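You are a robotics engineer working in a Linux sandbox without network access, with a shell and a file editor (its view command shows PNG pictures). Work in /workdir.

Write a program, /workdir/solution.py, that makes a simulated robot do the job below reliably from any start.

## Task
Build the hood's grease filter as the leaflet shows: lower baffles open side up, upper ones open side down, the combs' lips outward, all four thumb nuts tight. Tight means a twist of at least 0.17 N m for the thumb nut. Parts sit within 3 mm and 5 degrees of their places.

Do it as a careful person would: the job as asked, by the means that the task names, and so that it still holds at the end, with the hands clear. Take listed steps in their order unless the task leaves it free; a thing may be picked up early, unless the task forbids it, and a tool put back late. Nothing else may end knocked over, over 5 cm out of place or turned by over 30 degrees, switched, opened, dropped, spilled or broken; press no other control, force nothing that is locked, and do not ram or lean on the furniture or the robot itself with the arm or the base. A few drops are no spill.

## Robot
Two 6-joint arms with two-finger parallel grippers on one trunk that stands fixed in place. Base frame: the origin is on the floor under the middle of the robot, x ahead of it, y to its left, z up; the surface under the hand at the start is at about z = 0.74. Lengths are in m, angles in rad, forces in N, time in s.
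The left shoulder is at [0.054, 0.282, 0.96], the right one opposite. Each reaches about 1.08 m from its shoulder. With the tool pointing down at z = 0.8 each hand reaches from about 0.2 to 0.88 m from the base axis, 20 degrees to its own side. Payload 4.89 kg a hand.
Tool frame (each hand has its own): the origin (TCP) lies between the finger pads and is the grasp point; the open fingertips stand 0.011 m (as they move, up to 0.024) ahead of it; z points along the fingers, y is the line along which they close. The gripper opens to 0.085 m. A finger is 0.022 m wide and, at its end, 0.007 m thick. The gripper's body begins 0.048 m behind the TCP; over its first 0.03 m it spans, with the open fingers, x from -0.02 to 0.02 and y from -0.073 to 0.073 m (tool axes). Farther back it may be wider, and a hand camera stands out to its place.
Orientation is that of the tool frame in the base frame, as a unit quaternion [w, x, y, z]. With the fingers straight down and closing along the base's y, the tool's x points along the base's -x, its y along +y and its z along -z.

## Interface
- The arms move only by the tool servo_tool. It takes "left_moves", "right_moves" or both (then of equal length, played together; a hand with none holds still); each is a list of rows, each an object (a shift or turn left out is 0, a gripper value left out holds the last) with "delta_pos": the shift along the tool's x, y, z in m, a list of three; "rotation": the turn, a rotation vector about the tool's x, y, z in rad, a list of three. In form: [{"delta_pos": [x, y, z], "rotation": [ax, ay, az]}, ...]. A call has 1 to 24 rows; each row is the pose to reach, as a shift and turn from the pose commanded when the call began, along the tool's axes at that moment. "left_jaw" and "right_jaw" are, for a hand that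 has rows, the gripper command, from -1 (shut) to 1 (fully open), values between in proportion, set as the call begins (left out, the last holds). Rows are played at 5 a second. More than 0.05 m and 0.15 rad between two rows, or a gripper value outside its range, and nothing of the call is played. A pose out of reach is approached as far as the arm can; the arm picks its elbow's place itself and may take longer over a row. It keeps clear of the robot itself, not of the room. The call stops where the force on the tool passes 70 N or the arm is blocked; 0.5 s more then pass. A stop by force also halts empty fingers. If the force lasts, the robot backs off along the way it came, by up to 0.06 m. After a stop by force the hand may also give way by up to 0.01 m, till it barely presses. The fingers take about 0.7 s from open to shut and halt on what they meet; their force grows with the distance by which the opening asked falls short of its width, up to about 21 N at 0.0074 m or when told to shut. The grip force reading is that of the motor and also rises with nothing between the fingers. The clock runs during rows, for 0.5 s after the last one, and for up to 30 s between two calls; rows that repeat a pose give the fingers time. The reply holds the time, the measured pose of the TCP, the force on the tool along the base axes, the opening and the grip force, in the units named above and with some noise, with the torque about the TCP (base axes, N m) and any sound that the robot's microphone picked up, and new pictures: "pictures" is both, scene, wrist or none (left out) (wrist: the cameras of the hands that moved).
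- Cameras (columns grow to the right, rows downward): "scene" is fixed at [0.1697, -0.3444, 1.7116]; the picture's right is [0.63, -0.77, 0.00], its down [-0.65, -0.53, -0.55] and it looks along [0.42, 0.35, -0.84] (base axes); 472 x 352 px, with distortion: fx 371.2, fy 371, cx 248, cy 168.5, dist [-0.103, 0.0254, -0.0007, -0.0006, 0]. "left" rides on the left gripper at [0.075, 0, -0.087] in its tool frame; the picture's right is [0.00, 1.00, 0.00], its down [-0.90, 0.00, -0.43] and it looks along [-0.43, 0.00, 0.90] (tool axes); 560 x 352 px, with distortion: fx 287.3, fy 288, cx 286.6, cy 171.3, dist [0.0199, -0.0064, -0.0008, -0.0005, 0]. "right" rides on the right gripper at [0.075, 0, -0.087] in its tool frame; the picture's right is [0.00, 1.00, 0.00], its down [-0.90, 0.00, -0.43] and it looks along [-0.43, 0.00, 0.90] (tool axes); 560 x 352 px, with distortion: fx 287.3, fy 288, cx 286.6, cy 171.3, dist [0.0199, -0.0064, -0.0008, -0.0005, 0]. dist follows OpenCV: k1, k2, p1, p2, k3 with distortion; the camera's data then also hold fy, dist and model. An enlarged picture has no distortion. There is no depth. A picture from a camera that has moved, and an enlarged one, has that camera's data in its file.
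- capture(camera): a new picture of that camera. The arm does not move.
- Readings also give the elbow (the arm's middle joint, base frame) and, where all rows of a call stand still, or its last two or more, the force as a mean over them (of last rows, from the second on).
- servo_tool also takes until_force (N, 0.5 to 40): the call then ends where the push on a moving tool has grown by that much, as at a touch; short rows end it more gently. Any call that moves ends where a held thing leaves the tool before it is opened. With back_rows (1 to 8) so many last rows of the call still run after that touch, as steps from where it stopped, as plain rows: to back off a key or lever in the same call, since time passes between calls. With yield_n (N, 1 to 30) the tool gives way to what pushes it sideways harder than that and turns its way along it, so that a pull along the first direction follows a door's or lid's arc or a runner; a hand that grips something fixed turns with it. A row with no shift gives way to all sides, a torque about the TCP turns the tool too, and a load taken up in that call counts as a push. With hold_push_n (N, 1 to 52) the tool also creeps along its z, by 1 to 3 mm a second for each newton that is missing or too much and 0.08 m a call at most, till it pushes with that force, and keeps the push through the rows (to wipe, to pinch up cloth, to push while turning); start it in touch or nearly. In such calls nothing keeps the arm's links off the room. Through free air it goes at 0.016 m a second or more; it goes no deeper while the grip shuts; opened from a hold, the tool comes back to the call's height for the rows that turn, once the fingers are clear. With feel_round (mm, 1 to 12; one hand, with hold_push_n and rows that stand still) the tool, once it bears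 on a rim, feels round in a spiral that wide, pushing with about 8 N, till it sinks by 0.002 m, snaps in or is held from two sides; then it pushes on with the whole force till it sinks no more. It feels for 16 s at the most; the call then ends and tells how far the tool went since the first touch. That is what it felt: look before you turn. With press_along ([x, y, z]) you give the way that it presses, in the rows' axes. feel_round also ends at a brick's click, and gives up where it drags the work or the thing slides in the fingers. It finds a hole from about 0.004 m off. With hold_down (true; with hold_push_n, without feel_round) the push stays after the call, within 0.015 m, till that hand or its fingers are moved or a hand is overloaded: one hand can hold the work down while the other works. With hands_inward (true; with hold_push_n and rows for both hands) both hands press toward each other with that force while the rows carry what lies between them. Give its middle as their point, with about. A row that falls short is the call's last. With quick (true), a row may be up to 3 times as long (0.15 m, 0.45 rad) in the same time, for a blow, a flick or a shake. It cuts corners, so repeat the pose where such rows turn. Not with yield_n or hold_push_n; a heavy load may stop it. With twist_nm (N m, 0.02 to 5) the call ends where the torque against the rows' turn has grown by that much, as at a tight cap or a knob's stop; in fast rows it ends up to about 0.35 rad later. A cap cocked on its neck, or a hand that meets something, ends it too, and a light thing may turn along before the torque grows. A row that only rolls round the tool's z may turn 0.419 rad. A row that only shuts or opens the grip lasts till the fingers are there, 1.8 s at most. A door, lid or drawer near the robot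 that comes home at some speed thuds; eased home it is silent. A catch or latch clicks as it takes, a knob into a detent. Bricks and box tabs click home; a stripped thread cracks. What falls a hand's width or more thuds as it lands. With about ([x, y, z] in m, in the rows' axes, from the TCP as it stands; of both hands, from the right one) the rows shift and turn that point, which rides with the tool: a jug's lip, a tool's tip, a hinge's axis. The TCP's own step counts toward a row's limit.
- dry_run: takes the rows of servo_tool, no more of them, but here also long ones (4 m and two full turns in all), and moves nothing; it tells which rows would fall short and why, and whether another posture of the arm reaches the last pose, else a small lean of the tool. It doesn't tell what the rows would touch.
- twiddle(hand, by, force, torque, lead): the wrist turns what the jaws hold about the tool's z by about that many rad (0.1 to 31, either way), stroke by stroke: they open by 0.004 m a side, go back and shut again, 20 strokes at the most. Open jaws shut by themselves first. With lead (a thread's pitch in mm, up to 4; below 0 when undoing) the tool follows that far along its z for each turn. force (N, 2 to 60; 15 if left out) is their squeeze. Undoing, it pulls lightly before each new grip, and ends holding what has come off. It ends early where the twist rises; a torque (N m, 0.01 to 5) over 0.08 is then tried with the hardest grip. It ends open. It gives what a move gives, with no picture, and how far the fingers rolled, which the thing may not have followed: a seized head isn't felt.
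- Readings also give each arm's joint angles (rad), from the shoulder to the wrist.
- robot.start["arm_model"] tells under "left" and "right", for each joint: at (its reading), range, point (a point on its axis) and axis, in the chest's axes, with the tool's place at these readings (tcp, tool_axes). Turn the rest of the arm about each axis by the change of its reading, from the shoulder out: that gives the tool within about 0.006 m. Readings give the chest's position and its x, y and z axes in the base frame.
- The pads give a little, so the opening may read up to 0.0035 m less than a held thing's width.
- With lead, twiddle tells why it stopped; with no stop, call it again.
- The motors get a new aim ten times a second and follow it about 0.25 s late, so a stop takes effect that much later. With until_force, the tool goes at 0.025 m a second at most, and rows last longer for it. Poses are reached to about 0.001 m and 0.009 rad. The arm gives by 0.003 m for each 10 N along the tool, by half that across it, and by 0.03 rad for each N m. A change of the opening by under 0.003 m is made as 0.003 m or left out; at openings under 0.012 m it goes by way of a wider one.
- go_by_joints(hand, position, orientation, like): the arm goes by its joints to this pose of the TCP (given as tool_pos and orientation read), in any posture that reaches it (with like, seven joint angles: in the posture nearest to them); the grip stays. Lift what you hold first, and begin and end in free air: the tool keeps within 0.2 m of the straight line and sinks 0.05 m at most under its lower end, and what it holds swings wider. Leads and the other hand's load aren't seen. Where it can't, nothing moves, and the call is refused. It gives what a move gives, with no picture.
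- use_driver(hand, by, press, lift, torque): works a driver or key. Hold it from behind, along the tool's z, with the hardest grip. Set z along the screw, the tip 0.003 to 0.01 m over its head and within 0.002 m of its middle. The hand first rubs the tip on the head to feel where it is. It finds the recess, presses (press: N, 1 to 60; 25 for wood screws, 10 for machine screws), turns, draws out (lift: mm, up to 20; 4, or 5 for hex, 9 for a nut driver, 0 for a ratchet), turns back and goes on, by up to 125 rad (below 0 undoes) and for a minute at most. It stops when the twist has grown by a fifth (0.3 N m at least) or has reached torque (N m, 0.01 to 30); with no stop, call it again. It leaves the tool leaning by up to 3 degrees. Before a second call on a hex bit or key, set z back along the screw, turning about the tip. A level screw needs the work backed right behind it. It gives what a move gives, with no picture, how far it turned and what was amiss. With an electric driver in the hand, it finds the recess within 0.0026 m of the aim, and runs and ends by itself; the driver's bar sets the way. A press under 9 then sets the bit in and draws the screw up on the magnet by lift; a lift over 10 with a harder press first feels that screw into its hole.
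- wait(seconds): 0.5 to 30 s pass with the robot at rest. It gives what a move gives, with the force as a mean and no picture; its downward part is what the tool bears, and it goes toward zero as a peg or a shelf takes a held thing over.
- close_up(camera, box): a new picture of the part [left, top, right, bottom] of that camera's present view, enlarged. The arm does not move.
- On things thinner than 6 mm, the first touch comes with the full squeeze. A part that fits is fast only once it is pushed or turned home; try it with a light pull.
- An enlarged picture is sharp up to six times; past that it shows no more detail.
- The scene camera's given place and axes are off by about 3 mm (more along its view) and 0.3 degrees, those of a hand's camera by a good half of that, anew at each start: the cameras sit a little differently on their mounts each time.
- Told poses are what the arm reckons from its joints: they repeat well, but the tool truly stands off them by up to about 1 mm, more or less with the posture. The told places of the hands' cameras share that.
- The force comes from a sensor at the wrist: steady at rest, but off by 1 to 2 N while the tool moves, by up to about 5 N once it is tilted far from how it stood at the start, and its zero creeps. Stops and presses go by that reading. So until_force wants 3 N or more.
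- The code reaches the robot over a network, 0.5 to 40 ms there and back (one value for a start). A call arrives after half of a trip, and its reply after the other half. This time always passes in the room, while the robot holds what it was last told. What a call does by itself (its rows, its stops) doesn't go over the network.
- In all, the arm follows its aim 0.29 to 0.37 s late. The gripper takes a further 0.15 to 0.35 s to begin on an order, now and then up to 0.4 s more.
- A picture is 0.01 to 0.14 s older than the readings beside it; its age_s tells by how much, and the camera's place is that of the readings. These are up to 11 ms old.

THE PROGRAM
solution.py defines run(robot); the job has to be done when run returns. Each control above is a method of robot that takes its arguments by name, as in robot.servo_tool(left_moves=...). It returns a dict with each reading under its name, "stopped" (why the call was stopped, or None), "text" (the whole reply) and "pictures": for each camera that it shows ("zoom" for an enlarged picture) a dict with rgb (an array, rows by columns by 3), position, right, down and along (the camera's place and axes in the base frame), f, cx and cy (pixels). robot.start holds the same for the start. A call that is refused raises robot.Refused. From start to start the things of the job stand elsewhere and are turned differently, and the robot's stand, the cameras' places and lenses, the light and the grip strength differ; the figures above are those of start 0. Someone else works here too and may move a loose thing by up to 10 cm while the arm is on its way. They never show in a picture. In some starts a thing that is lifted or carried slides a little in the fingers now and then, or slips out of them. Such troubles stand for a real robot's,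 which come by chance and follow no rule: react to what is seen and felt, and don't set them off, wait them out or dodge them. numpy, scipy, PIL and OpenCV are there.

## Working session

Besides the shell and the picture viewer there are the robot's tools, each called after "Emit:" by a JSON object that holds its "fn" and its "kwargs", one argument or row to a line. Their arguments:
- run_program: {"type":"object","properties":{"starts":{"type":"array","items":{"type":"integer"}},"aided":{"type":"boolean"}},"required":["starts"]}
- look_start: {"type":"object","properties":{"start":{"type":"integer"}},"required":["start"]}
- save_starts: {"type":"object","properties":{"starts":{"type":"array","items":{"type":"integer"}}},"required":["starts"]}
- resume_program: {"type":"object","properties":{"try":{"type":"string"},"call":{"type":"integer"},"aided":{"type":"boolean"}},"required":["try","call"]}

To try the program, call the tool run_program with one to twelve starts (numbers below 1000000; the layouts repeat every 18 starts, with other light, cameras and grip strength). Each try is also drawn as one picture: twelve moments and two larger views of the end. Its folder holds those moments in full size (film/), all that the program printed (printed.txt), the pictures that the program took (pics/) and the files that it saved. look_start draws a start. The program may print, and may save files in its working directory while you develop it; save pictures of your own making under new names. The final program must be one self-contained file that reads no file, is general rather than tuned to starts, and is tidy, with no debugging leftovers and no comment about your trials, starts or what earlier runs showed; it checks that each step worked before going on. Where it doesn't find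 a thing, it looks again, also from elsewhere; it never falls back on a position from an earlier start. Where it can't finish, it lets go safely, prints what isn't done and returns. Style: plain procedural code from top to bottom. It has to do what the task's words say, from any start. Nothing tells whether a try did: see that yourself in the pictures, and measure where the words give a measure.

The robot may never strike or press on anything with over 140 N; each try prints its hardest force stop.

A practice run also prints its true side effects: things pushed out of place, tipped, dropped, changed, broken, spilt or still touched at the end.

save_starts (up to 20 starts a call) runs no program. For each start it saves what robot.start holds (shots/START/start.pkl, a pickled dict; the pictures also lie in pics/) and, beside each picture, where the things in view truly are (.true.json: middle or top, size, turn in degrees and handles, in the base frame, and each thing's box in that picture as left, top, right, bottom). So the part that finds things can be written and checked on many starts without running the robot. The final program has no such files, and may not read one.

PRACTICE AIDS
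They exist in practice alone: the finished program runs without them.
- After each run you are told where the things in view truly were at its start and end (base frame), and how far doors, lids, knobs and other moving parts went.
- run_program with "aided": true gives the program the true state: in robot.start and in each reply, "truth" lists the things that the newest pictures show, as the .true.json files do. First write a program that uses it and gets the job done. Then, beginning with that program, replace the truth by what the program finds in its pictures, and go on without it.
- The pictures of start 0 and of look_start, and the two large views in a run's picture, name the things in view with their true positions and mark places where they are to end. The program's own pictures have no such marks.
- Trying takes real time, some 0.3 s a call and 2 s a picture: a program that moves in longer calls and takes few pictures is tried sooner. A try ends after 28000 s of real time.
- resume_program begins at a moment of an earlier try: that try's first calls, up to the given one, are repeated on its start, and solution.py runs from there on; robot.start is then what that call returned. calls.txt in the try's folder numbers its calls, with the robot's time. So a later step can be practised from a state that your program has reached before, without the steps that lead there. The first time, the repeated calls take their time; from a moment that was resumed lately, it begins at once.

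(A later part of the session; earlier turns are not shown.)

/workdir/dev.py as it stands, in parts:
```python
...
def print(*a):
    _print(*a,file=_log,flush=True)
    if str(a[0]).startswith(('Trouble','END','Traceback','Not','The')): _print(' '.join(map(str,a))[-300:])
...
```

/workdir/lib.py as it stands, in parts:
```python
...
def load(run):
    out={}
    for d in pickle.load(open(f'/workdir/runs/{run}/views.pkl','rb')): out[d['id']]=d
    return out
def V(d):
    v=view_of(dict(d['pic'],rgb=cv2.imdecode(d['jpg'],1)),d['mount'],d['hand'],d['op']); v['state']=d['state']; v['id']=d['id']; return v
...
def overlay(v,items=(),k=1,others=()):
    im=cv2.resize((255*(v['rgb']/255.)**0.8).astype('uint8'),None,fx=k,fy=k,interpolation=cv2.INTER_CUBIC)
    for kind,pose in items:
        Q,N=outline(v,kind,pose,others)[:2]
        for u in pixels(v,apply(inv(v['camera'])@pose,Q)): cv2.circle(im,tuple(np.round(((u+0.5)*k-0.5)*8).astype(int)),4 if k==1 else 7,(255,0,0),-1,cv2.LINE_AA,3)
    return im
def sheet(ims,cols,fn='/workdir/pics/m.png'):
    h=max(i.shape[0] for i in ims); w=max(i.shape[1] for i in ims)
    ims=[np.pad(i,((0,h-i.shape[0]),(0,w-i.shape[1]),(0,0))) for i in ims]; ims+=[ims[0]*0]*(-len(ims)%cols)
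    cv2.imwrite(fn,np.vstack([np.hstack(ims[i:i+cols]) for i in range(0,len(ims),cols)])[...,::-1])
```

Emit:
{"fn": "run_program", "kwargs": {
  "starts": [1,15,2,4,5,6,7,8,9,10,11,12]
}}

```text
start 1: the program ran to its end; ended at 1597 s after 538 calls; force stops 1, the hardest at 73 N; side effects: none; picture: runs/017_start1/film.png
truly, at the start (base frame, m): grease filter frame middle [0.604, 0.033, 0.771], turned -92.0 degrees; baffle middle [0.505, 0.548, 0.748], turned 103.0 degrees; baffle middle [0.615, 0.406, 0.756], turned -90.0 degrees; baffle middle [0.541, 0.342, 0.756], turned 95.0 degrees; baffle middle [0.601, 0.281, 0.756], turned 83.0 degrees; baffle middle [0.615, 0.226, 0.756], turned -90.0 degrees; baffle middle [0.615, -0.217, 0.756], turned 90.0 degrees; baffle middle [0.615, -0.279, 0.756], turned 90.0 degrees; baffle middle [0.615, -0.341, 0.756], turned 90.0 degrees; baffle middle [0.615, -0.403, 0.756], turned 90.0 degrees; spacer comb middle [0.748, 0.346, 0.766], turned 90.0 degrees; clamp rail middle [0.757, 0.031, 0.76], turned -90.0 degrees; filter handle middle [0.615, -0.462, 0.767], turned 0.0 degrees; spacer comb middle [0.81, 0.346, 0.766], turned -90.0 degrees; clamp rail middle [0.813, 0.031, 0.76], turned -90.0 degrees; filter handle middle [0.615, -0.516, 0.767], turned 0.0 degrees
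truly, at the end (base frame, m): grease filter frame middle [0.603, 0.033, 0.771], turned -92.0 degrees; baffle middle [0.605, 0.125, 0.751], turned 88.0 degrees; baffle middle [0.604, 0.078, 0.751], turned -92.0 degrees; baffle middle [0.6, -0.06, 0.751], turned 88.0 degrees; baffle middle [0.601, -0.014, 0.751], turned 88.0 degrees; baffle middle [0.602, 0.032, 0.751], turned -92.0 degrees; baffle middle [0.602, 0.009, 0.771], turned 89.0 degrees; baffle middle [0.601, -0.037, 0.771], turned 88.0 degrees; baffle middle [0.604, 0.055, 0.771], turned 89.0 degrees; baffle middle [0.605, 0.102, 0.771], turned 88.0 degrees; spacer comb middle [0.523, 0.034, 0.769], turned 88.0 degrees; clamp rail middle [0.525, 0.035, 0.784], turned -91.0 degrees; filter handle middle [0.6, -0.089, 0.806], turned -2.0 degrees; spacer comb middle [0.683, 0.03, 0.769], turned -92.0 degrees; clamp rail middle [0.681, 0.03, 0.784], turned -91.0 degrees; filter handle middle [0.606, 0.155, 0.807], turned -1.0 degrees
Trouble: the nut did not get tight: the grip shut on nothing
Trouble: the nut did not get tight: it turns on and on
Trouble: the left arm stopped in row 2 (left hand): the force on the tool passed its limit at 73 N (the readings are from after the stop); the commanded pose is now the measured one
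Trouble: the nut is not where it was
Trouble: the nut is not where it was
Trouble: the nut is not where it was
END calls 538 placed 16 t 1597 real 1683

start 15: the program ran to its end; ended at 1007 s after 587 calls; force stops 0; side effects: gf handle1 is still touched; picture: runs/017_start15/film.png
truly, at the start (base frame, m): grease filter frame middle [0.557, 0.142, 0.771], turned 164.0 degrees; baffle middle [0.572, 0.636, 0.753], turned 28.0 degrees; baffle middle [0.546, 0.521, 0.756], turned -89.0 degrees; baffle middle [0.615, 0.446, 0.756], turned -90.0 degrees; baffle middle [0.615, 0.386, 0.756], turned -90.0 degrees; baffle middle [0.615, 0.326, 0.756], turned -90.0 degrees; baffle middle [0.614, -0.122, 0.756], turned 87.0 degrees; baffle middle [0.611, -0.184, 0.756], turned 87.0 degrees; baffle middle [0.608, -0.245, 0.756], turned 87.0 degrees; baffle middle [0.605, -0.307, 0.756], turned 87.0 degrees; spacer comb middle [0.748, 0.446, 0.766], turned 90.0 degrees; clamp rail middle [0.757, 0.131, 0.76], turned -90.0 degrees; filter handle middle [0.603, -0.366, 0.767], turned -3.0 degrees; spacer comb middle [0.81, 0.446, 0.766], turned -90.0 degrees; clamp rail middle [0.813, 0.131, 0.76], turned -90.0 degrees; filter handle middle [0.6, -0.42, 0.767], turned -3.0 degrees
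truly, at the end (base frame, m): grease filter frame middle [0.614, 0.127, 0.771], turned 165.0 degrees; baffle middle [0.525, 0.15, 0.751], turned -15.0 degrees; baffle middle [0.703, 0.102, 0.751], turned -15.0 degrees; baffle middle [0.68, 0.108, 0.771], turned 164.0 degrees; baffle middle [0.635, 0.121, 0.771], turned 164.0 degrees; baffle middle [0.547, 0.145, 0.771], turned 164.0 degrees; spacer comb middle [0.592, 0.05, 0.769], turned 165.0 degrees; clamp rail middle [0.593, 0.052, 0.784], turned -15.0 degrees; filter handle middle [0.722, 0.096, 0.807], turned 81.0 degrees; spacer comb middle [0.635, 0.203, 0.769], turned -15.0 degrees; clamp rail middle [0.634, 0.202, 0.784], turned -15.0 degrees; filter handle middle [0.416, -0.517, 1.052], turned 180.0 degrees; thumb nut middle [0.537, -0.056, 0.756], turned 177.0 degrees; thumb nut middle [0.576, -0.075, 0.756], turned 172.0 degrees; thumb nut middle [0.636, -0.049, 0.756], turned 129.0 degrees; thumb nut middle [0.681, -0.022, 0.752], turned 2.0 degrees
Trouble: the lower baffle stopped 0.005 m above its place
Trouble: the handle does not show in its place
Trouble: the handle stopped 0.014 m above its place
Trouble: the frame is not where it was
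Trouble: the handle stopped 0.018 m above its place
Trouble: the frame is not where it was
END calls 587 placed 13 t 1007 real 1006

start 2: the program ran to its end; ended at 1721 s after 626 calls; force stops 0; side effects: none; picture: runs/017_start2/film.png
truly, at the start (base frame, m): grease filter frame middle [0.662, 0.117, 0.771], turned -170.0 degrees; baffle middle [0.645, 0.639, 0.748], turned -72.0 degrees; baffle middle [0.703, 0.496, 0.756], turned -90.0 degrees; baffle middle [0.703, 0.436, 0.756], turned -90.0 degrees; baffle middle [0.703, 0.376, 0.756], turned -90.0 degrees; baffle middle [0.654, 0.307, 0.756], turned -116.0 degrees; baffle middle [0.695, -0.12, 0.756], turned 85.0 degrees; baffle middle [0.69, -0.182, 0.756], turned 85.0 degrees; baffle middle [0.684, -0.244, 0.756], turned 85.0 degrees; baffle middle [0.679, -0.306, 0.756], turned 85.0 degrees; spacer comb middle [0.831, 0.466, 0.766], turned 84.0 degrees; clamp rail middle [0.857, 0.131, 0.76], turned -90.0 degrees; filter handle middle [0.626, -0.372, 0.767], turned 179.0 degrees; spacer comb middle [0.898, 0.437, 0.766], turned -90.0 degrees; clamp rail middle [0.913, 0.131, 0.76], turned -90.0 degrees; filter handle middle [0.67, -0.418, 0.767], turned -5.0 degrees
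truly, at the end (base frame, m): grease filter frame middle [0.66, 0.118, 0.771], turned -170.0 degrees; baffle middle [0.706, 0.126, 0.751], turned -170.0 degrees; baffle middle [0.751, 0.135, 0.751], turned -170.0 degrees; baffle middle [0.569, 0.102, 0.751], turned -170.0 degrees; baffle middle [0.614, 0.11, 0.751], turned -170.0 degrees; baffle middle [0.66, 0.118, 0.751], turned -170.0 degrees; baffle middle [0.592, 0.105, 0.771], turned 10.0 degrees; baffle middle [0.682, 0.122, 0.771], turned 10.0 degrees; baffle middle [0.637, 0.114, 0.771], turned 10.0 degrees; baffle middle [0.728, 0.131, 0.771], turned 10.0 degrees; spacer comb middle [0.646, 0.196, 0.769], turned 10.0 degrees; clamp rail middle [0.675, 0.041, 0.784], turned 10.0 degrees; filter handle middle [0.54, 0.095, 0.806], turned 100.0 degrees; spacer comb middle [0.674, 0.039, 0.769], turned -170.0 degrees; clamp rail middle [0.647, 0.194, 0.783], turned 10.0 degrees; filter handle middle [0.781, 0.139, 0.806], turned 100.0 degrees
Trouble: the fingers shut to 0.0000 m, which is no lower baffle
Trouble: the nut did not go onto its stud
Trouble: the nut did not get tight: it turns too hard, or the strokes slip, at about 0.21 N m
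Trouble: the right arm stopped in row 4 (right hand): the held thing left the tool; the commanded pose is now the measured one
Trouble: the nut does not show in its place
Trouble: no loose nut was found
END calls 626 placed 17 t 1721 real 1839

start 4: the program ran to its end; ended at 1466 s after 581 calls; force stops 0; side effects: none; picture: runs/017_start4/film.png
truly, at the start (base frame, m): grease filter frame middle [0.66, 0.08, 0.771], turned -90.0 degrees; baffle middle [0.662, 0.603, 0.748], turned -106.0 degrees; baffle middle [0.649, 0.491, 0.756], turned -65.0 degrees; baffle middle [0.629, 0.391, 0.756], turned 89.0 degrees; baffle middle [0.665, 0.336, 0.756], turned -90.0 degrees; baffle middle [0.665, 0.276, 0.756], turned -90.0 degrees; baffle middle [0.649, -0.167, 0.756], turned 93.0 degrees; baffle middle [0.652, -0.229, 0.756], turned 93.0 degrees; baffle middle [0.655, -0.291, 0.756], turned 93.0 degrees; baffle middle [0.658, -0.353, 0.756], turned 93.0 degrees; spacer comb middle [0.798, 0.396, 0.766], turned 90.0 degrees; clamp rail middle [0.807, 0.081, 0.76], turned -90.0 degrees; filter handle middle [0.661, -0.412, 0.767], turned 3.0 degrees; spacer comb middle [0.86, 0.396, 0.766], turned -90.0 degrees; clamp rail middle [0.863, 0.081, 0.76], turned -90.0 degrees; filter handle middle [0.663, -0.465, 0.767], turned 3.0 degrees
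truly, at the end (base frame, m): grease filter frame middle [0.651, 0.084, 0.771], turned -93.0 degrees; baffle middle [0.655, 0.176, 0.751], turned -93.0 degrees; baffle middle [0.653, 0.13, 0.751], turned -93.0 degrees; baffle middle [0.651, 0.083, 0.751], turned 87.0 degrees; baffle middle [0.646, -0.008, 0.751], turned -93.0 degrees; baffle middle [0.648, 0.037, 0.751], turned -93.0 degrees; baffle middle [0.652, 0.106, 0.771], turned 87.0 degrees; baffle middle [0.65, 0.06, 0.771], turned 87.0 degrees; baffle middle [0.648, 0.014, 0.771], turned 87.0 degrees; baffle middle [0.654, 0.153, 0.771], turned 87.0 degrees; spacer comb middle [0.571, 0.087, 0.769], turned 87.0 degrees; clamp rail middle [0.729, 0.08, 0.784], turned 87.0 degrees; filter handle middle [0.645, -0.038, 0.806], turned -3.0 degrees; spacer comb middle [0.73, 0.079, 0.769], turned -93.0 degrees; clamp rail middle [0.573, 0.087, 0.784], turned 87.0 degrees; filter handle middle [0.656, 0.206, 0.807], turned -3.0 degrees
Trouble: the fingers shut to 0.0022 m, which is no lower baffle
Trouble: the nut did not get tight: the grip shut on nothing
Trouble: the fingers met something above the nut
Trouble: the fingers met something above the nut
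Trouble: the fingers met something above the nut
Trouble: the fingers met something above the nut
END calls 581 placed 18 t 1466 real 1559

start 5: the program ran to its end; ended at 1067 s after 630 calls; force stops 0; side effects: gf handle1 is still touched; picture: runs/017_start5/film.png
truly, at the start (base frame, m): grease filter frame middle [0.545, 0.174, 0.771], turned 8.0 degrees; baffle middle [0.496, 0.653, 0.748], turned 102.0 degrees; baffle middle [0.615, 0.506, 0.756], turned -90.0 degrees; baffle middle [0.615, 0.446, 0.756], turned -90.0 degrees; baffle middle [0.615, 0.386, 0.756], turned -90.0 degrees; baffle middle [0.615, 0.326, 0.756], turned -90.0 degrees; baffle middle [0.596, -0.12, 0.756], turned 92.0 degrees; baffle middle [0.599, -0.182, 0.756], turned 92.0 degrees; baffle middle [0.601, -0.244, 0.756], turned 92.0 degrees; baffle middle [0.604, -0.306, 0.756], turned 92.0 degrees; spacer comb middle [0.748, 0.446, 0.766], turned 90.0 degrees; clamp rail middle [0.757, 0.131, 0.76], turned -90.0 degrees; filter handle middle [0.606, -0.365, 0.767], turned 2.0 degrees; spacer comb middle [0.794, 0.452, 0.766], turned 93.0 degrees; clamp rail middle [0.813, 0.131, 0.76], turned -90.0 degrees; filter handle middle [0.526, -0.437, 0.767], turned 20.0 degrees
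truly, at the end (base frame, m): grease filter frame middle [0.545, 0.174, 0.771], turned 8.0 degrees; baffle middle [0.544, 0.174, 0.751], turned 8.0 degrees; baffle middle [0.453, 0.162, 0.751], turned -172.0 degrees; baffle middle [0.589, 0.181, 0.751], turned -172.0 degrees; baffle middle [0.636, 0.187, 0.751], turned -172.0 degrees; baffle middle [0.498, 0.168, 0.751], turned -172.0 degrees; baffle middle [0.567, 0.177, 0.771], turned 8.0 degrees; baffle middle [0.477, 0.165, 0.771], turned 8.0 degrees; baffle middle [0.522, 0.171, 0.771], turned 8.0 degrees; baffle middle [0.614, 0.184, 0.771], turned 8.0 degrees; spacer comb middle [0.556, 0.095, 0.769], turned -172.0 degrees; clamp rail middle [0.534, 0.251, 0.784], turned 8.0 degrees; filter handle middle [0.425, 0.157, 0.807], turned -82.0 degrees; spacer comb middle [0.534, 0.253, 0.769], turned 8.0 degrees; clamp rail middle [0.555, 0.097, 0.784], turned 8.0 degrees; filter handle middle [0.422, -0.521, 1.048], turned 0.0 degrees
Trouble: the handle stopped 0.015 m above its place
Trouble: the handle stopped 0.003 m above its place
Trouble: the handle stopped 0.006 m above its place
Trouble: the handle stopped 0.016 m above its place
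Trouble: the handle stopped 0.003 m above its place
Trouble: the handle stopped 0.003 m above its place
END calls 630 placed 14 t 1067 real 1040

start 6: the program ran to its end; ended at 563 s after 317 calls; force stops 0; side effects: none; picture: runs/017_start6/film.png
truly, at the start (base frame, m): grease filter frame middle [0.531, 0.143, 0.771], turned -89.0 degrees; baffle middle [0.473, 0.657, 0.748], turned -72.0 degrees; baffle middle [0.565, 0.506, 0.756], turned -90.0 degrees; baffle middle [0.565, 0.446, 0.756], turned -90.0 degrees; baffle middle [0.565, 0.386, 0.756], turned -90.0 degrees; baffle middle [0.565, 0.326, 0.756], turned -90.0 degrees; baffle middle [0.565, -0.117, 0.756], turned 90.0 degrees; baffle middle [0.565, -0.179, 0.756], turned 90.0 degrees; baffle middle [0.565, -0.241, 0.756], turned 90.0 degrees; baffle middle [0.565, -0.303, 0.756], turned 90.0 degrees; spacer comb middle [0.698, 0.446, 0.766], turned 90.0 degrees; clamp rail middle [0.707, 0.131, 0.76], turned -90.0 degrees; filter handle middle [0.508, -0.372, 0.767], turned 176.0 degrees; spacer comb middle [0.76, 0.446, 0.766], turned -90.0 degrees; clamp rail middle [0.763, 0.131, 0.76], turned -90.0 degrees; filter handle middle [0.565, -0.416, 0.767], turned 0.0 degrees
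truly, at the end (base frame, m): grease filter frame middle [0.531, 0.142, 0.771], turned -89.0 degrees; baffle middle [0.53, 0.187, 0.751], turned -89.0 degrees; baffle middle [0.533, 0.095, 0.751], turned -89.0 degrees; baffle middle [0.531, 0.141, 0.751], turned -89.0 degrees; baffle middle [0.529, 0.234, 0.751], turned -89.0 degrees; baffle middle [0.533, 0.049, 0.751], turned -89.0 degrees; baffle middle [0.565, -0.114, 0.756], turned 91.0 degrees; baffle middle [0.585, -0.157, 0.756], turned 92.0 degrees; baffle middle [0.533, 0.071, 0.771], turned 91.0 degrees; baffle middle [0.531, 0.117, 0.771], turned 91.0 degrees; spacer comb middle [0.452, 0.139, 0.769], turned 91.0 degrees; clamp rail middle [0.707, 0.131, 0.76], turned -90.0 degrees; filter handle middle [0.508, -0.372, 0.767], turned 176.0 degrees; spacer comb middle [0.611, 0.142, 0.769], turned -89.0 degrees; clamp rail middle [0.763, 0.131, 0.76], turned -90.0 degrees; filter handle middle [0.565, -0.416, 0.767], turned 0.0 degrees
Trouble: the fingers met something above the upper baffle
Trouble: the fingers met something above the upper baffle
Trouble: the fingers met something above the upper baffle
Trouble: the fingers met something above the upper baffle
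Trouble: the fingers met something above the upper baffle
Trouble: the fingers met something above the upper baffle
END calls 317 placed 9 t 563 real 594

start 7: the program ran to its end; ended at 1605 s after 553 calls; force stops 0; side effects: none; picture: runs/017_start7/film.png
truly, at the start (base frame, m): grease filter frame middle [0.492, 0.054, 0.771], turned -3.0 degrees; baffle middle [0.539, 0.529, 0.756], turned 99.0 degrees; baffle middle [0.565, 0.456, 0.756], turned -90.0 degrees; baffle middle [0.565, 0.396, 0.756], turned -90.0 degrees; baffle middle [0.565, 0.336, 0.756], turned -90.0 degrees; baffle middle [0.565, 0.276, 0.756], turned -90.0 degrees; baffle middle [0.545, -0.164, 0.756], turned 90.0 degrees; baffle middle [0.545, -0.226, 0.756], turned 90.0 degrees; baffle middle [0.545, -0.288, 0.756], turned 90.0 degrees; baffle middle [0.545, -0.35, 0.756], turned 90.0 degrees; spacer comb middle [0.698, 0.396, 0.766], turned 90.0 degrees; clamp rail middle [0.707, 0.081, 0.76], turned -90.0 degrees; filter handle middle [0.545, -0.409, 0.767], turned 0.0 degrees; spacer comb middle [0.76, 0.396, 0.766], turned -90.0 degrees; clamp rail middle [0.763, 0.081, 0.76], turned -90.0 degrees; filter handle middle [0.545, -0.463, 0.767], turned 0.0 degrees
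truly, at the end (base frame, m): grease filter frame middle [0.491, 0.053, 0.771], turned -3.0 degrees; baffle middle [0.399, 0.057, 0.751], turned 177.0 degrees; baffle middle [0.537, 0.05, 0.751], turned -3.0 degrees; baffle middle [0.491, 0.052, 0.751], turned 177.0 degrees; baffle middle [0.583, 0.049, 0.751], turned -3.0 degrees; baffle middle [0.445, 0.055, 0.751], turned -3.0 degrees; baffle middle [0.561, 0.05, 0.771], turned 177.0 degrees; baffle middle [0.469, 0.054, 0.771], turned 177.0 degrees; baffle middle [0.515, 0.052, 0.771], turned 177.0 degrees; baffle middle [0.423, 0.057, 0.771], turned 177.0 degrees; spacer comb middle [0.496, 0.133, 0.769], turned -3.0 degrees; clamp rail middle [0.487, -0.025, 0.784], turned 177.0 degrees; filter handle middle [0.613, 0.048, 0.806], turned 87.0 degrees; spacer comb middle [0.487, -0.027, 0.769], turned 177.0 degrees; clamp rail middle [0.495, 0.131, 0.783], turned 177.0 degrees; thumb nut middle [0.608, -0.031, 0.8], turned 102.0 degrees
Trouble: the lower baffle stopped 0.005 m above its place
END calls 553 placed 19 t 1605 real 1707

start 8: the program ran to its end; ended at 1327 s after 605 calls; force stops 0; side effects: none; picture: runs/017_start8/film.png
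truly, at the start (base frame, m): grease filter frame middle [0.536, 0.142, 0.771], turned -88.0 degrees; baffle middle [0.507, 0.522, 0.756], turned 102.0 degrees; baffle middle [0.567, 0.655, 0.748], turned 65.0 degrees; baffle middle [0.565, 0.446, 0.756], turned -90.0 degrees; baffle middle [0.565, 0.386, 0.756], turned -90.0 degrees; baffle middle [0.565, 0.326, 0.756], turned -90.0 degrees; baffle middle [0.565, -0.117, 0.756], turned 90.0 degrees; baffle middle [0.565, -0.179, 0.756], turned 90.0 degrees; baffle middle [0.565, -0.241, 0.756], turned 90.0 degrees; baffle middle [0.565, -0.303, 0.756], turned 90.0 degrees; spacer comb middle [0.698, 0.446, 0.766], turned 90.0 degrees; clamp rail middle [0.707, 0.131, 0.76], turned -90.0 degrees; filter handle middle [0.565, -0.362, 0.767], turned 0.0 degrees; spacer comb middle [0.76, 0.446, 0.766], turned -90.0 degrees; clamp rail middle [0.763, 0.131, 0.76], turned -90.0 degrees; filter handle middle [0.48, -0.433, 0.767], turned 10.0 degrees
truly, at the end (base frame, m): grease filter frame middle [0.534, 0.142, 0.771], turned -88.0 degrees; baffle middle [0.532, 0.188, 0.751], turned 92.0 degrees; baffle middle [0.534, 0.141, 0.751], turned 92.0 degrees; baffle middle [0.537, 0.05, 0.751], turned -88.0 degrees; baffle middle [0.536, 0.096, 0.751], turned -88.0 degrees; baffle middle [0.531, 0.234, 0.751], turned 92.0 degrees; baffle middle [0.535, 0.118, 0.771], turned 92.0 degrees; baffle middle [0.532, 0.212, 0.771], turned 92.0 degrees; baffle middle [0.538, 0.073, 0.771], turned 92.0 degrees; baffle middle [0.534, 0.165, 0.771], turned 92.0 degrees; spacer comb middle [0.455, 0.139, 0.769], turned 92.0 degrees; clamp rail middle [0.457, 0.139, 0.784], turned -88.0 degrees; filter handle middle [0.538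, 0.021, 0.806], turned 2.0 degrees; spacer comb middle [0.614, 0.145, 0.769], turned -88.0 degrees; clamp rail middle [0.612, 0.145, 0.784], turned -88.0 degrees; filter handle middle [0.531, 0.264, 0.807], turned 2.0 degrees
Trouble: the lower baffle stopped 0.005 m above its place
Trouble: the fingers shut to 0.0000 m, which is no lower baffle
Trouble: the lower baffle stopped 0.005 m above its place
Trouble: the nut is not where it was
Trouble: the nut did not get tight: the grip shut on nothing
Trouble: the nut is not where it was
END calls 605 placed 17 t 1327 real 1367

start 9: the program ran to its end; ended at 436 s after 231 calls; force stops 0; side effects: none; picture: runs/017_start9/film.png
truly, at the start (base frame, m): grease filter frame middle [0.584, 0.143, 0.771], turned -90.0 degrees; baffle middle [0.655, 0.662, 0.748], turned -58.0 degrees; baffle middle [0.665, 0.506, 0.756], turned -90.0 degrees; baffle middle [0.665, 0.446, 0.756], turned -90.0 degrees; baffle middle [0.665, 0.386, 0.756], turned -90.0 degrees; baffle middle [0.665, 0.326, 0.756], turned -90.0 degrees; baffle middle [0.656, -0.112, 0.756], turned 90.0 degrees; baffle middle [0.656, -0.174, 0.756], turned 90.0 degrees; baffle middle [0.656, -0.236, 0.756], turned 90.0 degrees; baffle middle [0.656, -0.298, 0.756], turned 90.0 degrees; spacer comb middle [0.798, 0.446, 0.766], turned 90.0 degrees; clamp rail middle [0.807, 0.131, 0.76], turned -90.0 degrees; filter handle middle [0.656, -0.357, 0.767], turned 0.0 degrees; spacer comb middle [0.86, 0.446, 0.766], turned -90.0 degrees; clamp rail middle [0.863, 0.131, 0.76], turned -90.0 degrees; filter handle middle [0.608, -0.42, 0.767], turned -1.0 degrees
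truly, at the end (base frame, m): grease filter frame middle [0.584, 0.143, 0.771], turned -90.0 degrees; baffle middle [0.583, 0.142, 0.751], turned -90.0 degrees; baffle middle [0.583, 0.096, 0.751], turned -90.0 degrees; baffle middle [0.615, 0.227, 0.766], turned -6.0 degrees; baffle middle [0.583, 0.189, 0.751], turned -90.0 degrees; baffle middle [0.582, 0.051, 0.751], turned -90.0 degrees; baffle middle [0.656, -0.112, 0.756], turned 90.0 degrees; baffle middle [0.656, -0.174, 0.756], turned 90.0 degrees; baffle middle [0.656, -0.236, 0.756], turned 90.0 degrees; baffle middle [0.656, -0.298, 0.756], turned 90.0 degrees; spacer comb middle [0.798, 0.446, 0.766], turned 90.0 degrees; clamp rail middle [0.807, 0.131, 0.76], turned -90.0 degrees; filter handle middle [0.656, -0.357, 0.767], turned 0.0 degrees; spacer comb middle [0.86, 0.446, 0.766], turned -90.0 degrees; clamp rail middle [0.863, 0.131, 0.76], turned -90.0 degrees; filter handle middle [0.608, -0.42, 0.767], turned -1.0 degrees
Trouble: the fingers shut to 0.0019 m, which is no lower baffle
Trouble: the fingers met something above the lower baffle
Trouble: the fingers met something above the lower baffle
Trouble: the fingers met something above the lower baffle
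Trouble: the left arm stopped in row 9 (left hand): the held thing left the tool; the commanded pose is now the measured one
Trouble: no loose lower baffle was found
END calls 231 placed 4 t 436 real 502

start 10: the program ran to its end; ended at 1558 s after 564 calls; force stops 0; side effects: none; picture: runs/017_start10/film.png
truly, at the start (base frame, m): grease filter frame middle [0.588, 0.179, 0.771], turned -92.0 degrees; baffle middle [0.591, 0.696, 0.748], turned 115.0 degrees; baffle middle [0.607, 0.591, 0.756], turned -81.0 degrees; baffle middle [0.615, 0.496, 0.756], turned -90.0 degrees; baffle middle [0.615, 0.436, 0.756], turned -90.0 degrees; baffle middle [0.615, 0.376, 0.756], turned -90.0 degrees; baffle middle [0.62, -0.068, 0.756], turned 86.0 degrees; baffle middle [0.615, -0.13, 0.756], turned 86.0 degrees; baffle middle [0.611, -0.192, 0.756], turned 86.0 degrees; baffle middle [0.606, -0.254, 0.756], turned 86.0 degrees; spacer comb middle [0.753, 0.518, 0.766], turned -83.0 degrees; clamp rail middle [0.757, 0.181, 0.76], turned -90.0 degrees; filter handle middle [0.602, -0.313, 0.767], turned -4.0 degrees; spacer comb middle [0.81, 0.496, 0.766], turned -90.0 degrees; clamp rail middle [0.813, 0.181, 0.76], turned -90.0 degrees; filter handle middle [0.598, -0.367, 0.767], turned -4.0 degrees
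truly, at the end (base frame, m): grease filter frame middle [0.586, 0.179, 0.771], turned -92.0 degrees; baffle middle [0.587, 0.224, 0.751], turned 88.0 degrees; baffle middle [0.588, 0.271, 0.751], turned -92.0 degrees; baffle middle [0.585, 0.178, 0.751], turned -92.0 degrees; baffle middle [0.582, 0.086, 0.751], turned -92.0 degrees; baffle middle [0.583, 0.132, 0.751], turned -92.0 degrees; baffle middle [0.585, 0.156, 0.771], turned 88.0 degrees; baffle middle [0.588, 0.249, 0.771], turned 88.0 degrees; baffle middle [0.586, 0.201, 0.771], turned 88.0 degrees; baffle middle [0.584, 0.11, 0.771], turned 88.0 degrees; spacer comb middle [0.665, 0.177, 0.769], turned -92.0 degrees; clamp rail middle [0.663, 0.176, 0.784], turned -92.0 degrees; filter handle middle [0.589, 0.301, 0.807], turned 178.0 degrees; spacer comb middle [0.506, 0.182, 0.769], turned 88.0 degrees; clamp rail middle [0.507, 0.18, 0.784], turned 88.0 degrees; filter handle middle [0.583, 0.057, 0.807], turned -2.0 degrees
Trouble: the left arm stopped in row 4 (left hand): the held thing left the tool; the commanded pose is now the measured one
Trouble: the frame is not where it was
END calls 564 placed 19 t 1558 real 1675

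start 11: the program ran to its end; ended at 1647 s after 602 calls; force stops 0; side effects: none; picture: runs/017_start11/film.png
truly, at the start (base frame, m): grease filter frame middle [0.689, 0.154, 0.771], turned -87.0 degrees; baffle middle [0.626, 0.576, 0.756], turned 103.0 degrees; baffle middle [0.702, 0.518, 0.756], turned -89.0 degrees; baffle middle [0.703, 0.458, 0.756], turned -89.0 degrees; baffle middle [0.704, 0.398, 0.756], turned -89.0 degrees; baffle middle [0.705, 0.338, 0.756], turned -89.0 degrees; baffle middle [0.7, -0.119, 0.756], turned 88.0 degrees; baffle middle [0.698, -0.181, 0.756], turned 88.0 degrees; baffle middle [0.695, -0.243, 0.756], turned 88.0 degrees; baffle middle [0.692, -0.305, 0.756], turned 88.0 degrees; spacer comb middle [0.847, 0.494, 0.766], turned 96.0 degrees; clamp rail middle [0.857, 0.131, 0.76], turned -90.0 degrees; filter handle middle [0.647, -0.36, 0.767], turned -7.0 degrees; spacer comb middle [0.898, 0.461, 0.766], turned -89.0 degrees; clamp rail middle [0.913, 0.131, 0.76], turned -90.0 degrees; filter handle middle [0.649, -0.43, 0.767], turned 178.0 degrees
truly, at the end (base frame, m): grease filter frame middle [0.687, 0.154, 0.771], turned -87.0 degrees; baffle middle [0.684, 0.199, 0.751], turned 93.0 degrees; baffle middle [0.682, 0.246, 0.751], turned -87.0 degrees; baffle middle [0.689, 0.107, 0.751], turned -87.0 degrees; baffle middle [0.687, 0.153, 0.751], turned -87.0 degrees; baffle middle [0.691, 0.061, 0.751], turned -87.0 degrees; baffle middle [0.684, 0.222, 0.771], turned 93.0 degrees; baffle middle [0.688, 0.129, 0.771], turned 93.0 degrees; baffle middle [0.685, 0.175, 0.771], turned 93.0 degrees; baffle middle [0.69, 0.083, 0.771], turned 93.0 degrees; spacer comb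 middle [0.766, 0.157, 0.769], turned -87.0 degrees; clamp rail middle [0.765, 0.157, 0.784], turned 93.0 degrees; filter handle middle [0.681, 0.275, 0.806], turned -177.0 degrees; spacer comb middle [0.607, 0.148, 0.769], turned 93.0 degrees; clamp rail middle [0.609, 0.149, 0.783], turned 93.0 degrees; filter handle middle [0.694, 0.032, 0.806], turned -177.0 degrees
Trouble: the fingers shut to 0.0000 m, which is no lower baffle
Trouble: no loose nut was found
Trouble: the nut did not go onto its stud
END calls 602 placed 19 t 1647 real 1689

start 12: the program ran to its end; ended at 1234 s after 564 calls; force stops 0; side effects: none; picture: runs/017_start12/film.png
truly, at the start (base frame, m): grease filter frame middle [0.607, 0.132, 0.771], turned -90.0 degrees; baffle middle [0.51, 0.644, 0.748], turned 115.0 degrees; baffle middle [0.615, 0.506, 0.756], turned -90.0 degrees; baffle middle [0.615, 0.446, 0.756], turned -90.0 degrees; baffle middle [0.615, 0.386, 0.756], turned -90.0 degrees; baffle middle [0.631, 0.321, 0.756], turned 75.0 degrees; baffle middle [0.614, -0.122, 0.756], turned 91.0 degrees; baffle middle [0.615, -0.184, 0.756], turned 91.0 degrees; baffle middle [0.617, -0.246, 0.756], turned 91.0 degrees; baffle middle [0.618, -0.308, 0.756], turned 91.0 degrees; spacer comb middle [0.748, 0.446, 0.766], turned 90.0 degrees; clamp rail middle [0.757, 0.131, 0.76], turned -90.0 degrees; filter handle middle [0.619, -0.367, 0.767], turned 1.0 degrees; spacer comb middle [0.81, 0.446, 0.766], turned -90.0 degrees; clamp rail middle [0.813, 0.131, 0.76], turned -90.0 degrees; filter handle middle [0.62, -0.421, 0.767], turned 1.0 degrees
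truly, at the end (base frame, m): grease filter frame middle [0.607, 0.131, 0.771], turned -91.0 degrees; baffle middle [0.607, 0.176, 0.751], turned 89.0 degrees; baffle middle [0.606, 0.13, 0.751], turned -91.0 degrees; baffle middle [0.605, 0.038, 0.751], turned -91.0 degrees; baffle middle [0.606, 0.084, 0.751], turned -91.0 degrees; baffle middle [0.608, 0.223, 0.751], turned 90.0 degrees; baffle middle [0.606, 0.153, 0.771], turned 89.0 degrees; baffle middle [0.606, 0.061, 0.771], turned 89.0 degrees; baffle middle [0.607, 0.107, 0.771], turned 89.0 degrees; baffle middle [0.607, 0.2, 0.771], turned 90.0 degrees; spacer comb middle [0.527, 0.131, 0.769], turned 90.0 degrees; clamp rail middle [0.529, 0.131, 0.784], turned -90.0 degrees; filter handle middle [0.606, 0.009, 0.807], turned 0.0 degrees; spacer comb middle [0.687, 0.129, 0.769], turned -91.0 degrees; clamp rail middle [0.684, 0.13, 0.784], turned -91.0 degrees; filter handle middle [0.608, 0.253, 0.807], turned 0.0 degrees
Trouble: the right arm stopped in row 4 (right hand): the held thing left the tool; the commanded pose is now the measured one
Trouble: the nut did not go onto its stud
Trouble: the nut is not where it was
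Trouble: the nut is not where it was
Trouble: the nut is not where it was
Trouble: the nut is not where it was
END calls 564 placed 17 t 1234 real 1266
```

```bash
cd /workdir; cat > lg.sh <<'EOF'
#!/bin/sh
# lg.sh run from to : log between calls
awk -v a=$2 -v b=${3:-99999} '/^== #/{n=substr($2,2)+0} n>=a&&n<=b&&!/^~/' runs/$1/log.txt | sed 's/stopped in row/row/; s/the force on the tool changed by as much as was asked.*/touch/; s/; the commanded.*//' | cut -c1-130
EOF
chmod +x lg.sh; grep -n "== .*nut 15" runs/017_*/log.txt | cut -c1-80| head -30; grep -h "tight after" runs/017_*/log.txt; ./lg.sh 017_start1 420
```

```text
runs/017_start1/log.txt:180:== #387 t680 nut 15
runs/017_start10/log.txt:207:== #452 t763 nut 15
runs/017_start11/log.txt:195:== #417 t738 nut 15
runs/017_start12/log.txt:201:== #428 t718 nut 15
runs/017_start2/log.txt:199:== #422 t756 nut 15
runs/017_start4/log.txt:191:== #412 t691 nut 15
runs/017_start7/log.txt:202:== #441 t776 nut 15
runs/017_start8/log.txt:228:== #490 t825 nut 15
  #409 tight after 38.2 z 826.3
  #475 tight after 38.8 z 825.0
  #498 tight after 37.0 z 827.9
  #534 tight after 38.7 z 828.3
  #560 tight after 36.3 z 824.1
  #440 tight after 38.7 z 826.0
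  #465 tight after 37.2 z 824.2
  #490 tight after 39.0 z 827.3
  #598 tight after 36.4 z 821.8
  #450 tight after 37.8 z 825.4
  #475 tight after 37.9 z 825.5
  #441 tight after 37.2 z 825.6
  #548 tight after 37.0 z 824.8
  #591 tight after 39.3 z 825.6
  #434 tight after 40.0 z 826.8
  #496 tight after 38.1 z 827.1
  #532 tight after 37.8 z 824.8
  #463 tight after 38.5 z 828.2
  #488 tight after 38.6 z 825.8
  #513 tight after 38.4 z 826.9
  #549 tight after 38.4 z 828.7
  #512 tight after 38.1 z 826.3
  #597 tight after 40.4 z 827.2
== #434 t1109 RECOVER 16
stock {'lower baffle': 0, 'comb': 0, 'upper baffle': 0, 'rail': 0, 'handle': 0, 'nut': 2}
== #440 t1118 nut 16
    #444 examine nut -> nut [589.4 -154.5 748.8 1.9 0.2 0.0] 0.52
  #446 lower short -0.0 F [0.1, -1.0, 0.2]
  #449 held [0.2 0.1 -31.6 -0.0 1.4 -0.0] 0.75
  picked right w 23.7 f 21.0 F [-0.2, 0.2, -0.9]
  #453 held [1.6 0.2 -32.6 -0.1 0.0 0.0] 0.71
  #453 frame [603.6 33.6 740.4 -0.0 -0.0 88.4] 0.78
   #459 t1147 STOP row 6 (right hand): touch
  #459 lower short 8.0 F [0.5, 0.0, 1.3]
Trouble: the nut did not get tight: it turns on and on
== #464 t1464 RECOVER 16
stock {'lower baffle': 0, 'comb': 0, 'upper baffle': 0, 'rail': 0, 'handle': 0, 'nut': 1}
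== #470 t1475 nut 16
    #474 examine nut -> nut [510.3 -135.4 753.7 -178.6 89.4 -1.5] 0.65
  #476 lower short 0.0 F [-0.5, -0.3, -0.2]
  #479 held [9.1 0.4 -21.9 0.1 76.9 -180.0] 0.75
  picked right w 24.3 f 20.8 F [1.0, -0.4, -0.6]
   #482 t1500 STOP row 12 (right hand): touch
  #482 lower short 2.6 F [-0.5, 3.3, 1.2]
  aside [421.0 31.0 741.8 0.1 15.0 90.0]
== #484 t1503 nut 16
    #489 examine nut -> nut [420.8 32.5 739.8 -0.5 1.9 -0.0] 0.54
  #491 lower short 0.2 F [-1.0, -1.6, 0.3]
  #494 held [0.1 -0.6 -32.2 0.1 0.4 0.0] 0.73
  picked left w 23.0 f 21.2 F [-1.3, -1.4, -0.2]
  #498 held [0.8 -0.7 -32.6 0.2 0.4 0.0] 0.70
  #498 frame [603.2 32.2 740.5 -0.0 0.0 88.6] 0.76
   #502 t1533 STOP row 2 (left hand): the force on the tool passed its limit at 73 N (the readings are from after the stop)
Trouble: the left arm row 2 (left hand): the force on the tool passed its limit at 73 N (the readings are from after the stop)
== #502 t1533 RECOVER 16
  #504 lower short 0.0 F [-0.8, -1.7, -0.2]
  aside [421.0 31.0 740.0 0.2 0.0 90.0]
    #510 examine nut -> nut [427.0 -5.7 756.9 -179.4 3.0 -180.0] 0.64
stock {'lower baffle': 0, 'comb': 0, 'upper baffle': 0, 'rail': 0, 'handle': 0, 'nut': 2}
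== #512 t1553 nut 16
    #516 examine nut -> nut [425.5 6.8 746.4 -177.4 88.4 -92.6] 0.30
Trouble: the nut is not where it was
== #516 t1559 RECOVER 16
stock {'lower baffle': 0, 'comb': 0, 'upper baffle': 0, 'rail': 0, 'handle': 0, 'nut': 1}
== #522 t1567 nut 16
    #527 examine nut -> nut [430.5 -3.4 733.6 2.5 -1.6 -0.0] 0.42
Trouble: the nut is not where it was
== #527 t1578 RECOVER 16
    #531 examine nut -> nut [427.8 -4.2 734.7 0.3 1.7 0.0] 0.75
stock {'lower baffle': 0, 'comb': 0, 'upper baffle': 0, 'rail': 0, 'handle': 0, 'nut': 1}
== #533 t1586 nut 16
    #537 examine nut -> nut [430.5 -3.6 734.2 1.6 -1.7 -0.0] 0.43
Trouble: the nut is not where it was
END calls 538 placed 16 t 1597 real 1683
```

```bash
cd /workdir; ./lg.sh 017_start1 400 433; cat > sv.py <<'EOF'
# sv.py run id[:kind] ... : show views
from lib import *
run=sys.argv[1]; D=load(run); ims=[]
for a in sys.argv[2:]:
    v=V(D[int(a)]); im=overlay(v)
    im=cv2.resize(im,(560,352)) if im.shape[1]!=560 else im
    cv2.putText(im,a,(5,18),0,0.6,(255,255,0),2); ims.append(im)
sheet(ims,min(3,len(ims)) if len(ims)!=4 else 2)
EOF
python3 - <<'EOF'
from lib import *
print([k for k in load('017_start1') if k>400])
EOF
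```

```text
== #412 t889 nut 16
    #416 examine nut -> nut [694.6 -154.9 749.9 0.0 1.4 0.0] 0.54
  #418 lower short 0.0 F [-0.3, -0.4, 0.4]
  #421 held [0.0 0.3 -32.9 -0.1 0.2 -0.0] 0.77
  picked right w 23.0 f 20.9 F [0.0, -0.2, -0.5]
  #425 held [1.7 0.2 -34.1 -0.0 -0.1 0.0] 0.74
  #425 frame [604.1 33.2 740.6 -0.0 0.0 88.5] 0.84
   #431 t916 STOP row 6 (right hand): touch
  #431 lower short 8.4 F [-0.2, -2.2, -0.5]
   #434 t1109 STOP the grip shut on nothing
Trouble: the nut did not get tight: the grip shut on nothing
[412, 414, 416, 421, 423, 425, 438, 440, 442, 444, 449, 451, 453, 468, 470, 472, 474, 479, 487, 489, 494, 496, 498, 510, 512, 514, 516, 520, 522, 525, 527, 531, 533, 535, 537]
```

```bash
cd /workdir; python3 sv.py 017_start1 412 423 425 438 453 468; grep -h -B3 "lower short" runs/017_*/log.txt | awk '/held/{h=$3" "$4" "$5} /frame/{f=$0} /lower short [4-9]\.|lower short 1[0-9]/{print h, $0}' | head -0; for s in 1 2 4 7 8 10 11 12; do echo start $s; awk '/== .*nut 15/{p=1} p' runs/017_start$s/log.txt | awk '/picked/{h1=h; hand=$2} /held \[/{h=$3" "$4" "$5} /lower short/&&$4>2{print "  ",hand,"pick",h1,"lineup",h,"short",$4} /tight after|Trouble|seat nut/{print "     ",substr($0,1,90)}'; done
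```

```text
start 1
   right pick [0.3 0.5 -31.5 lineup [1.9 0.3 -33.3 short 6.0
        #409 tight after 38.2 z 826.3
        seat nut 0 [0.8 0.5 0.1 0.0 0.1 0.0] 0.76
   right pick [0.0 0.3 -32.9 lineup [1.7 0.2 -34.1 short 8.4
      Trouble: the nut did not get tight: the grip shut on nothing
   right pick [0.2 0.1 -31.6 lineup [1.6 0.2 -32.6 short 8.0
      Trouble: the nut did not get tight: it turns on and on
   right pick [9.1 0.4 -21.9 lineup [9.1 0.4 -21.9 short 2.6
      Trouble: the left arm stopped in row 2 (left hand): the force on the tool passed its limit
      Trouble: the nut is not where it was
      Trouble: the nut is not where it was
      Trouble: the nut is not where it was
start 2
   right pick [0.1 -0.2 -32.3 lineup [1.0 -0.0 -33.6 short 5.5
        #441 tight after 37.2 z 825.6
        seat nut 1 [-0.8 -0.6 0.7 0.1 -0.1 -0.0] 0.80
   right pick [0.1 -0.1 -31.2 lineup [1.0 -0.2 -32.4 short 10.1
   right pick [0.1 -0.1 -31.2 lineup [1.6 -0.0 -33.0 short 9.6
   right pick [0.1 -0.1 -31.2 lineup [1.7 -0.0 -33.3 short 9.1
      Trouble: the nut did not go onto its stud
   left pick [0.2 0.9 -32.2 lineup [1.7 0.9 -33.8 short 5.2
      Trouble: the nut did not get tight: it turns too hard, or the strokes slip, at about 0.21 
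   right pick [0.3 -0.1 -31.2 lineup [1.3 0.1 -32.9 short 7.4
        #548 tight after 37.0 z 824.8
        seat nut 2 [-2.4 -1.2 -0.7 0.0 -0.2 0.0] 0.66
      Trouble: the right arm stopped in row 4 (right hand): the held thing left the tool; the co
   right pick [0.2 0.2 -32.2 lineup [1.2 -0.0 -34.2 short 5.9
        #591 tight after 39.3 z 825.6
        seat nut 3 [-0.5 -2.9 0.4 0.3 0.0 -0.0] 0.33
      Trouble: the nut does not show in its place
      Trouble: no loose nut was found
start 4
   right pick [0.1 0.2 -32.8 lineup [0.8 1.0 -34.3 short 7.7
        #434 tight after 40.0 z 826.8
        seat nut 0 [0.5 0.3 0.2 0.0 0.0 0.0] 0.69
   right pick [0.2 0.5 -31.5 lineup [1.0 0.7 -33.2 short 8.8
   right pick [0.2 0.5 -31.5 lineup [1.5 0.9 -33.8 short 7.8
      Trouble: the nut did not get tight: the grip shut on nothing
   right pick [-0.0 0.5 -32.9 lineup [0.1 0.9 -34.0 short 5.8
        #496 tight after 38.1 z 827.1
        seat nut 1 [0.1 -0.4 0.3 -0.0 0.1 -0.0] 0.76
   right pick [0.1 0.7 -32.6 lineup [1.7 1.1 -34.1 short 8.7
   right pick [0.1 0.7 -32.6 lineup [2.0 1.0 -34.2 short 5.0
        #532 tight after 37.8 z 824.8
        seat nut 3 [-0.7 -0.0 0.1 -0.1 -0.0 -0.0] 0.77
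   right pick [0.1 0.7 -32.6 lineup [2.0 1.0 -34.2 short 36.4
      Trouble: the fingers met something above the nut
   right pick [0.1 0.7 -32.6 lineup [2.0 1.0 -34.2 short 33.9
      Trouble: the fingers met something above the nut
   right pick [0.1 0.7 -32.6 lineup [2.0 1.0 -34.2 short 35.3
      Trouble: the fingers met something above the nut
   right pick [0.1 0.7 -32.6 lineup [2.0 1.0 -34.2 short 35.7
      Trouble: the fingers met something above the nut
start 7
   right pick [0.2 0.0 -32.3 lineup [1.3 0.1 -34.1 short 6.2
        #463 tight after 38.5 z 828.2
        seat nut 0 [1.7 -0.4 0.8 0.0 0.2 0.0] 0.76
   right pick [0.3 0.4 -31.2 lineup [2.0 0.2 -32.9 short 6.6
        #488 tight after 38.6 z 825.8
        seat nut 1 [-0.4 -0.5 0.6 0.0 0.1 -0.0] 0.83
   right pick [0.2 0.1 -31.8 lineup [1.6 0.2 -33.1 short 6.4
        #513 tight after 38.4 z 826.9
        seat nut 2 [0.6 -0.5 0.7 0.0 0.1 -0.0] 0.87
   right pick [0.1 -0.4 -31.9 lineup [0.8 0.1 -32.7 short 10.7
   right pick [0.1 -0.4 -31.9 lineup [0.8 0.2 -32.9 short 6.8
        #549 tight after 38.4 z 828.7
        seat nut 3 [0.7 0.8 -0.4 0.0 0.1 -0.0] 0.75
start 8
   right pick [0.3 1.2 -32.2 lineup [1.5 0.7 -33.9 short 5.8
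        #512 tight after 38.1 z 826.3
        seat nut 0 [0.7 1.1 0.2 -0.1 0.0 0.0] 0.62
      Trouble: the nut is not where it was
   right pick [0.2 0.4 -32.2 lineup [0.9 0.5 -33.6 short 9.0
   right pick [0.2 0.4 -32.2 lineup [1.5 0.8 -34.0 short 8.8
   right pick [0.2 0.4 -32.2 lineup [1.8 0.7 -34.3 short 8.3
      Trouble: the nut did not get tight: the grip shut on nothing
   right pick [0.1 0.8 -31.8 lineup [0.6 0.8 -33.6 short 7.7
        #597 tight after 40.4 z 827.2
        seat nut 1 [0.0 -0.4 0.3 0.0 0.1 -0.0] 0.63
      Trouble: the nut is not where it was
start 10
   right pick [0.4 0.6 -30.5 lineup [2.5 0.5 -33.3 short 6.4
        #475 tight after 38.8 z 825.0
        seat nut 0 [1.5 -0.6 0.8 0.0 0.1 -0.0] 0.68
   right pick [0.3 0.2 -32.4 lineup [2.4 0.3 -33.4 short 7.2
        #498 tight after 37.0 z 827.9
        seat nut 1 [-0.7 -0.7 0.9 0.1 0.0 -0.0] 0.69
   right pick [0.1 -0.5 -32.2 lineup [0.9 0.1 -32.9 short 9.1
   right pick [0.1 -0.5 -32.2 lineup [1.7 0.2 -33.1 short 6.7
        #534 tight after 38.7 z 828.3
        seat nut 3 [-0.1 0.5 0.1 -0.1 0.0 -0.0] 0.73
   left pick [0.3 -0.2 -32.0 lineup [1.0 -0.8 -33.3 short 5.0
        #560 tight after 36.3 z 824.1
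        seat nut 2 [-0.2 0.0 -0.0 -0.1 -0.0 -0.0] 0.77
start 11
   right pick [0.3 0.6 -32.0 lineup [1.5 0.5 -33.7 short 5.6
        #440 tight after 38.7 z 826.0
        seat nut 0 [0.9 0.3 0.4 0.0 0.1 0.0] 0.80
   right pick [0.2 0.4 -32.2 lineup [1.2 0.5 -33.3 short 6.3
        #465 tight after 37.2 z 824.2
        seat nut 1 [-0.2 -0.7 0.6 0.1 0.1 -0.0] 0.82
   right pick [0.0 0.5 -33.5 lineup [0.6 0.5 -34.1 short 6.4
        #490 tight after 39.0 z 827.3
        seat nut 3 [1.2 1.0 -0.7 -0.1 0.1 -0.0] 0.80
      Trouble: no loose nut was found
   left pick [0.3 0.0 -31.0 lineup [1.7 -0.1 -32.0 short 9.0
   left pick [0.3 0.0 -31.0 lineup [1.9 -0.2 -32.5 short 8.7
   left pick [0.3 0.0 -31.0 lineup [2.2 -0.2 -32.8 short 8.8
      Trouble: the nut did not go onto its stud
   left pick [0.1 0.1 -31.3 lineup [0.8 -0.3 -32.3 short 5.2
        #598 tight after 36.4 z 821.8
        seat nut 2 [0.1 0.0 0.1 -0.0 -0.0 0.0] 0.81
start 12
   right pick [0.1 -0.1 -32.0 lineup [1.0 -0.5 -33.0 short 6.4
        #450 tight after 37.8 z 825.4
        seat nut 0 [1.8 -0.6 0.9 0.0 0.1 0.0] 0.76
   right pick [0.4 0.0 -31.4 lineup [1.7 -0.7 -33.6 short 6.2
        #475 tight after 37.9 z 825.5
        seat nut 1 [-0.0 -0.7 0.6 -0.0 0.0 0.0] 0.80
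   right pick [0.2 -0.5 -31.3 lineup [2.3 -0.6 -33.3 short 9.0
   right pick [0.2 -0.5 -31.3 lineup [2.7 -0.8 -34.1 short 8.5
   right pick [0.2 -0.5 -31.3 lineup [2.2 -0.6 -33.8 short 8.9
      Trouble: the nut did not go onto its stud
      Trouble: the nut is not where it was
      Trouble: the nut is not where it was
      Trouble: the nut is not where it was
      Trouble: the nut is not where it was
```

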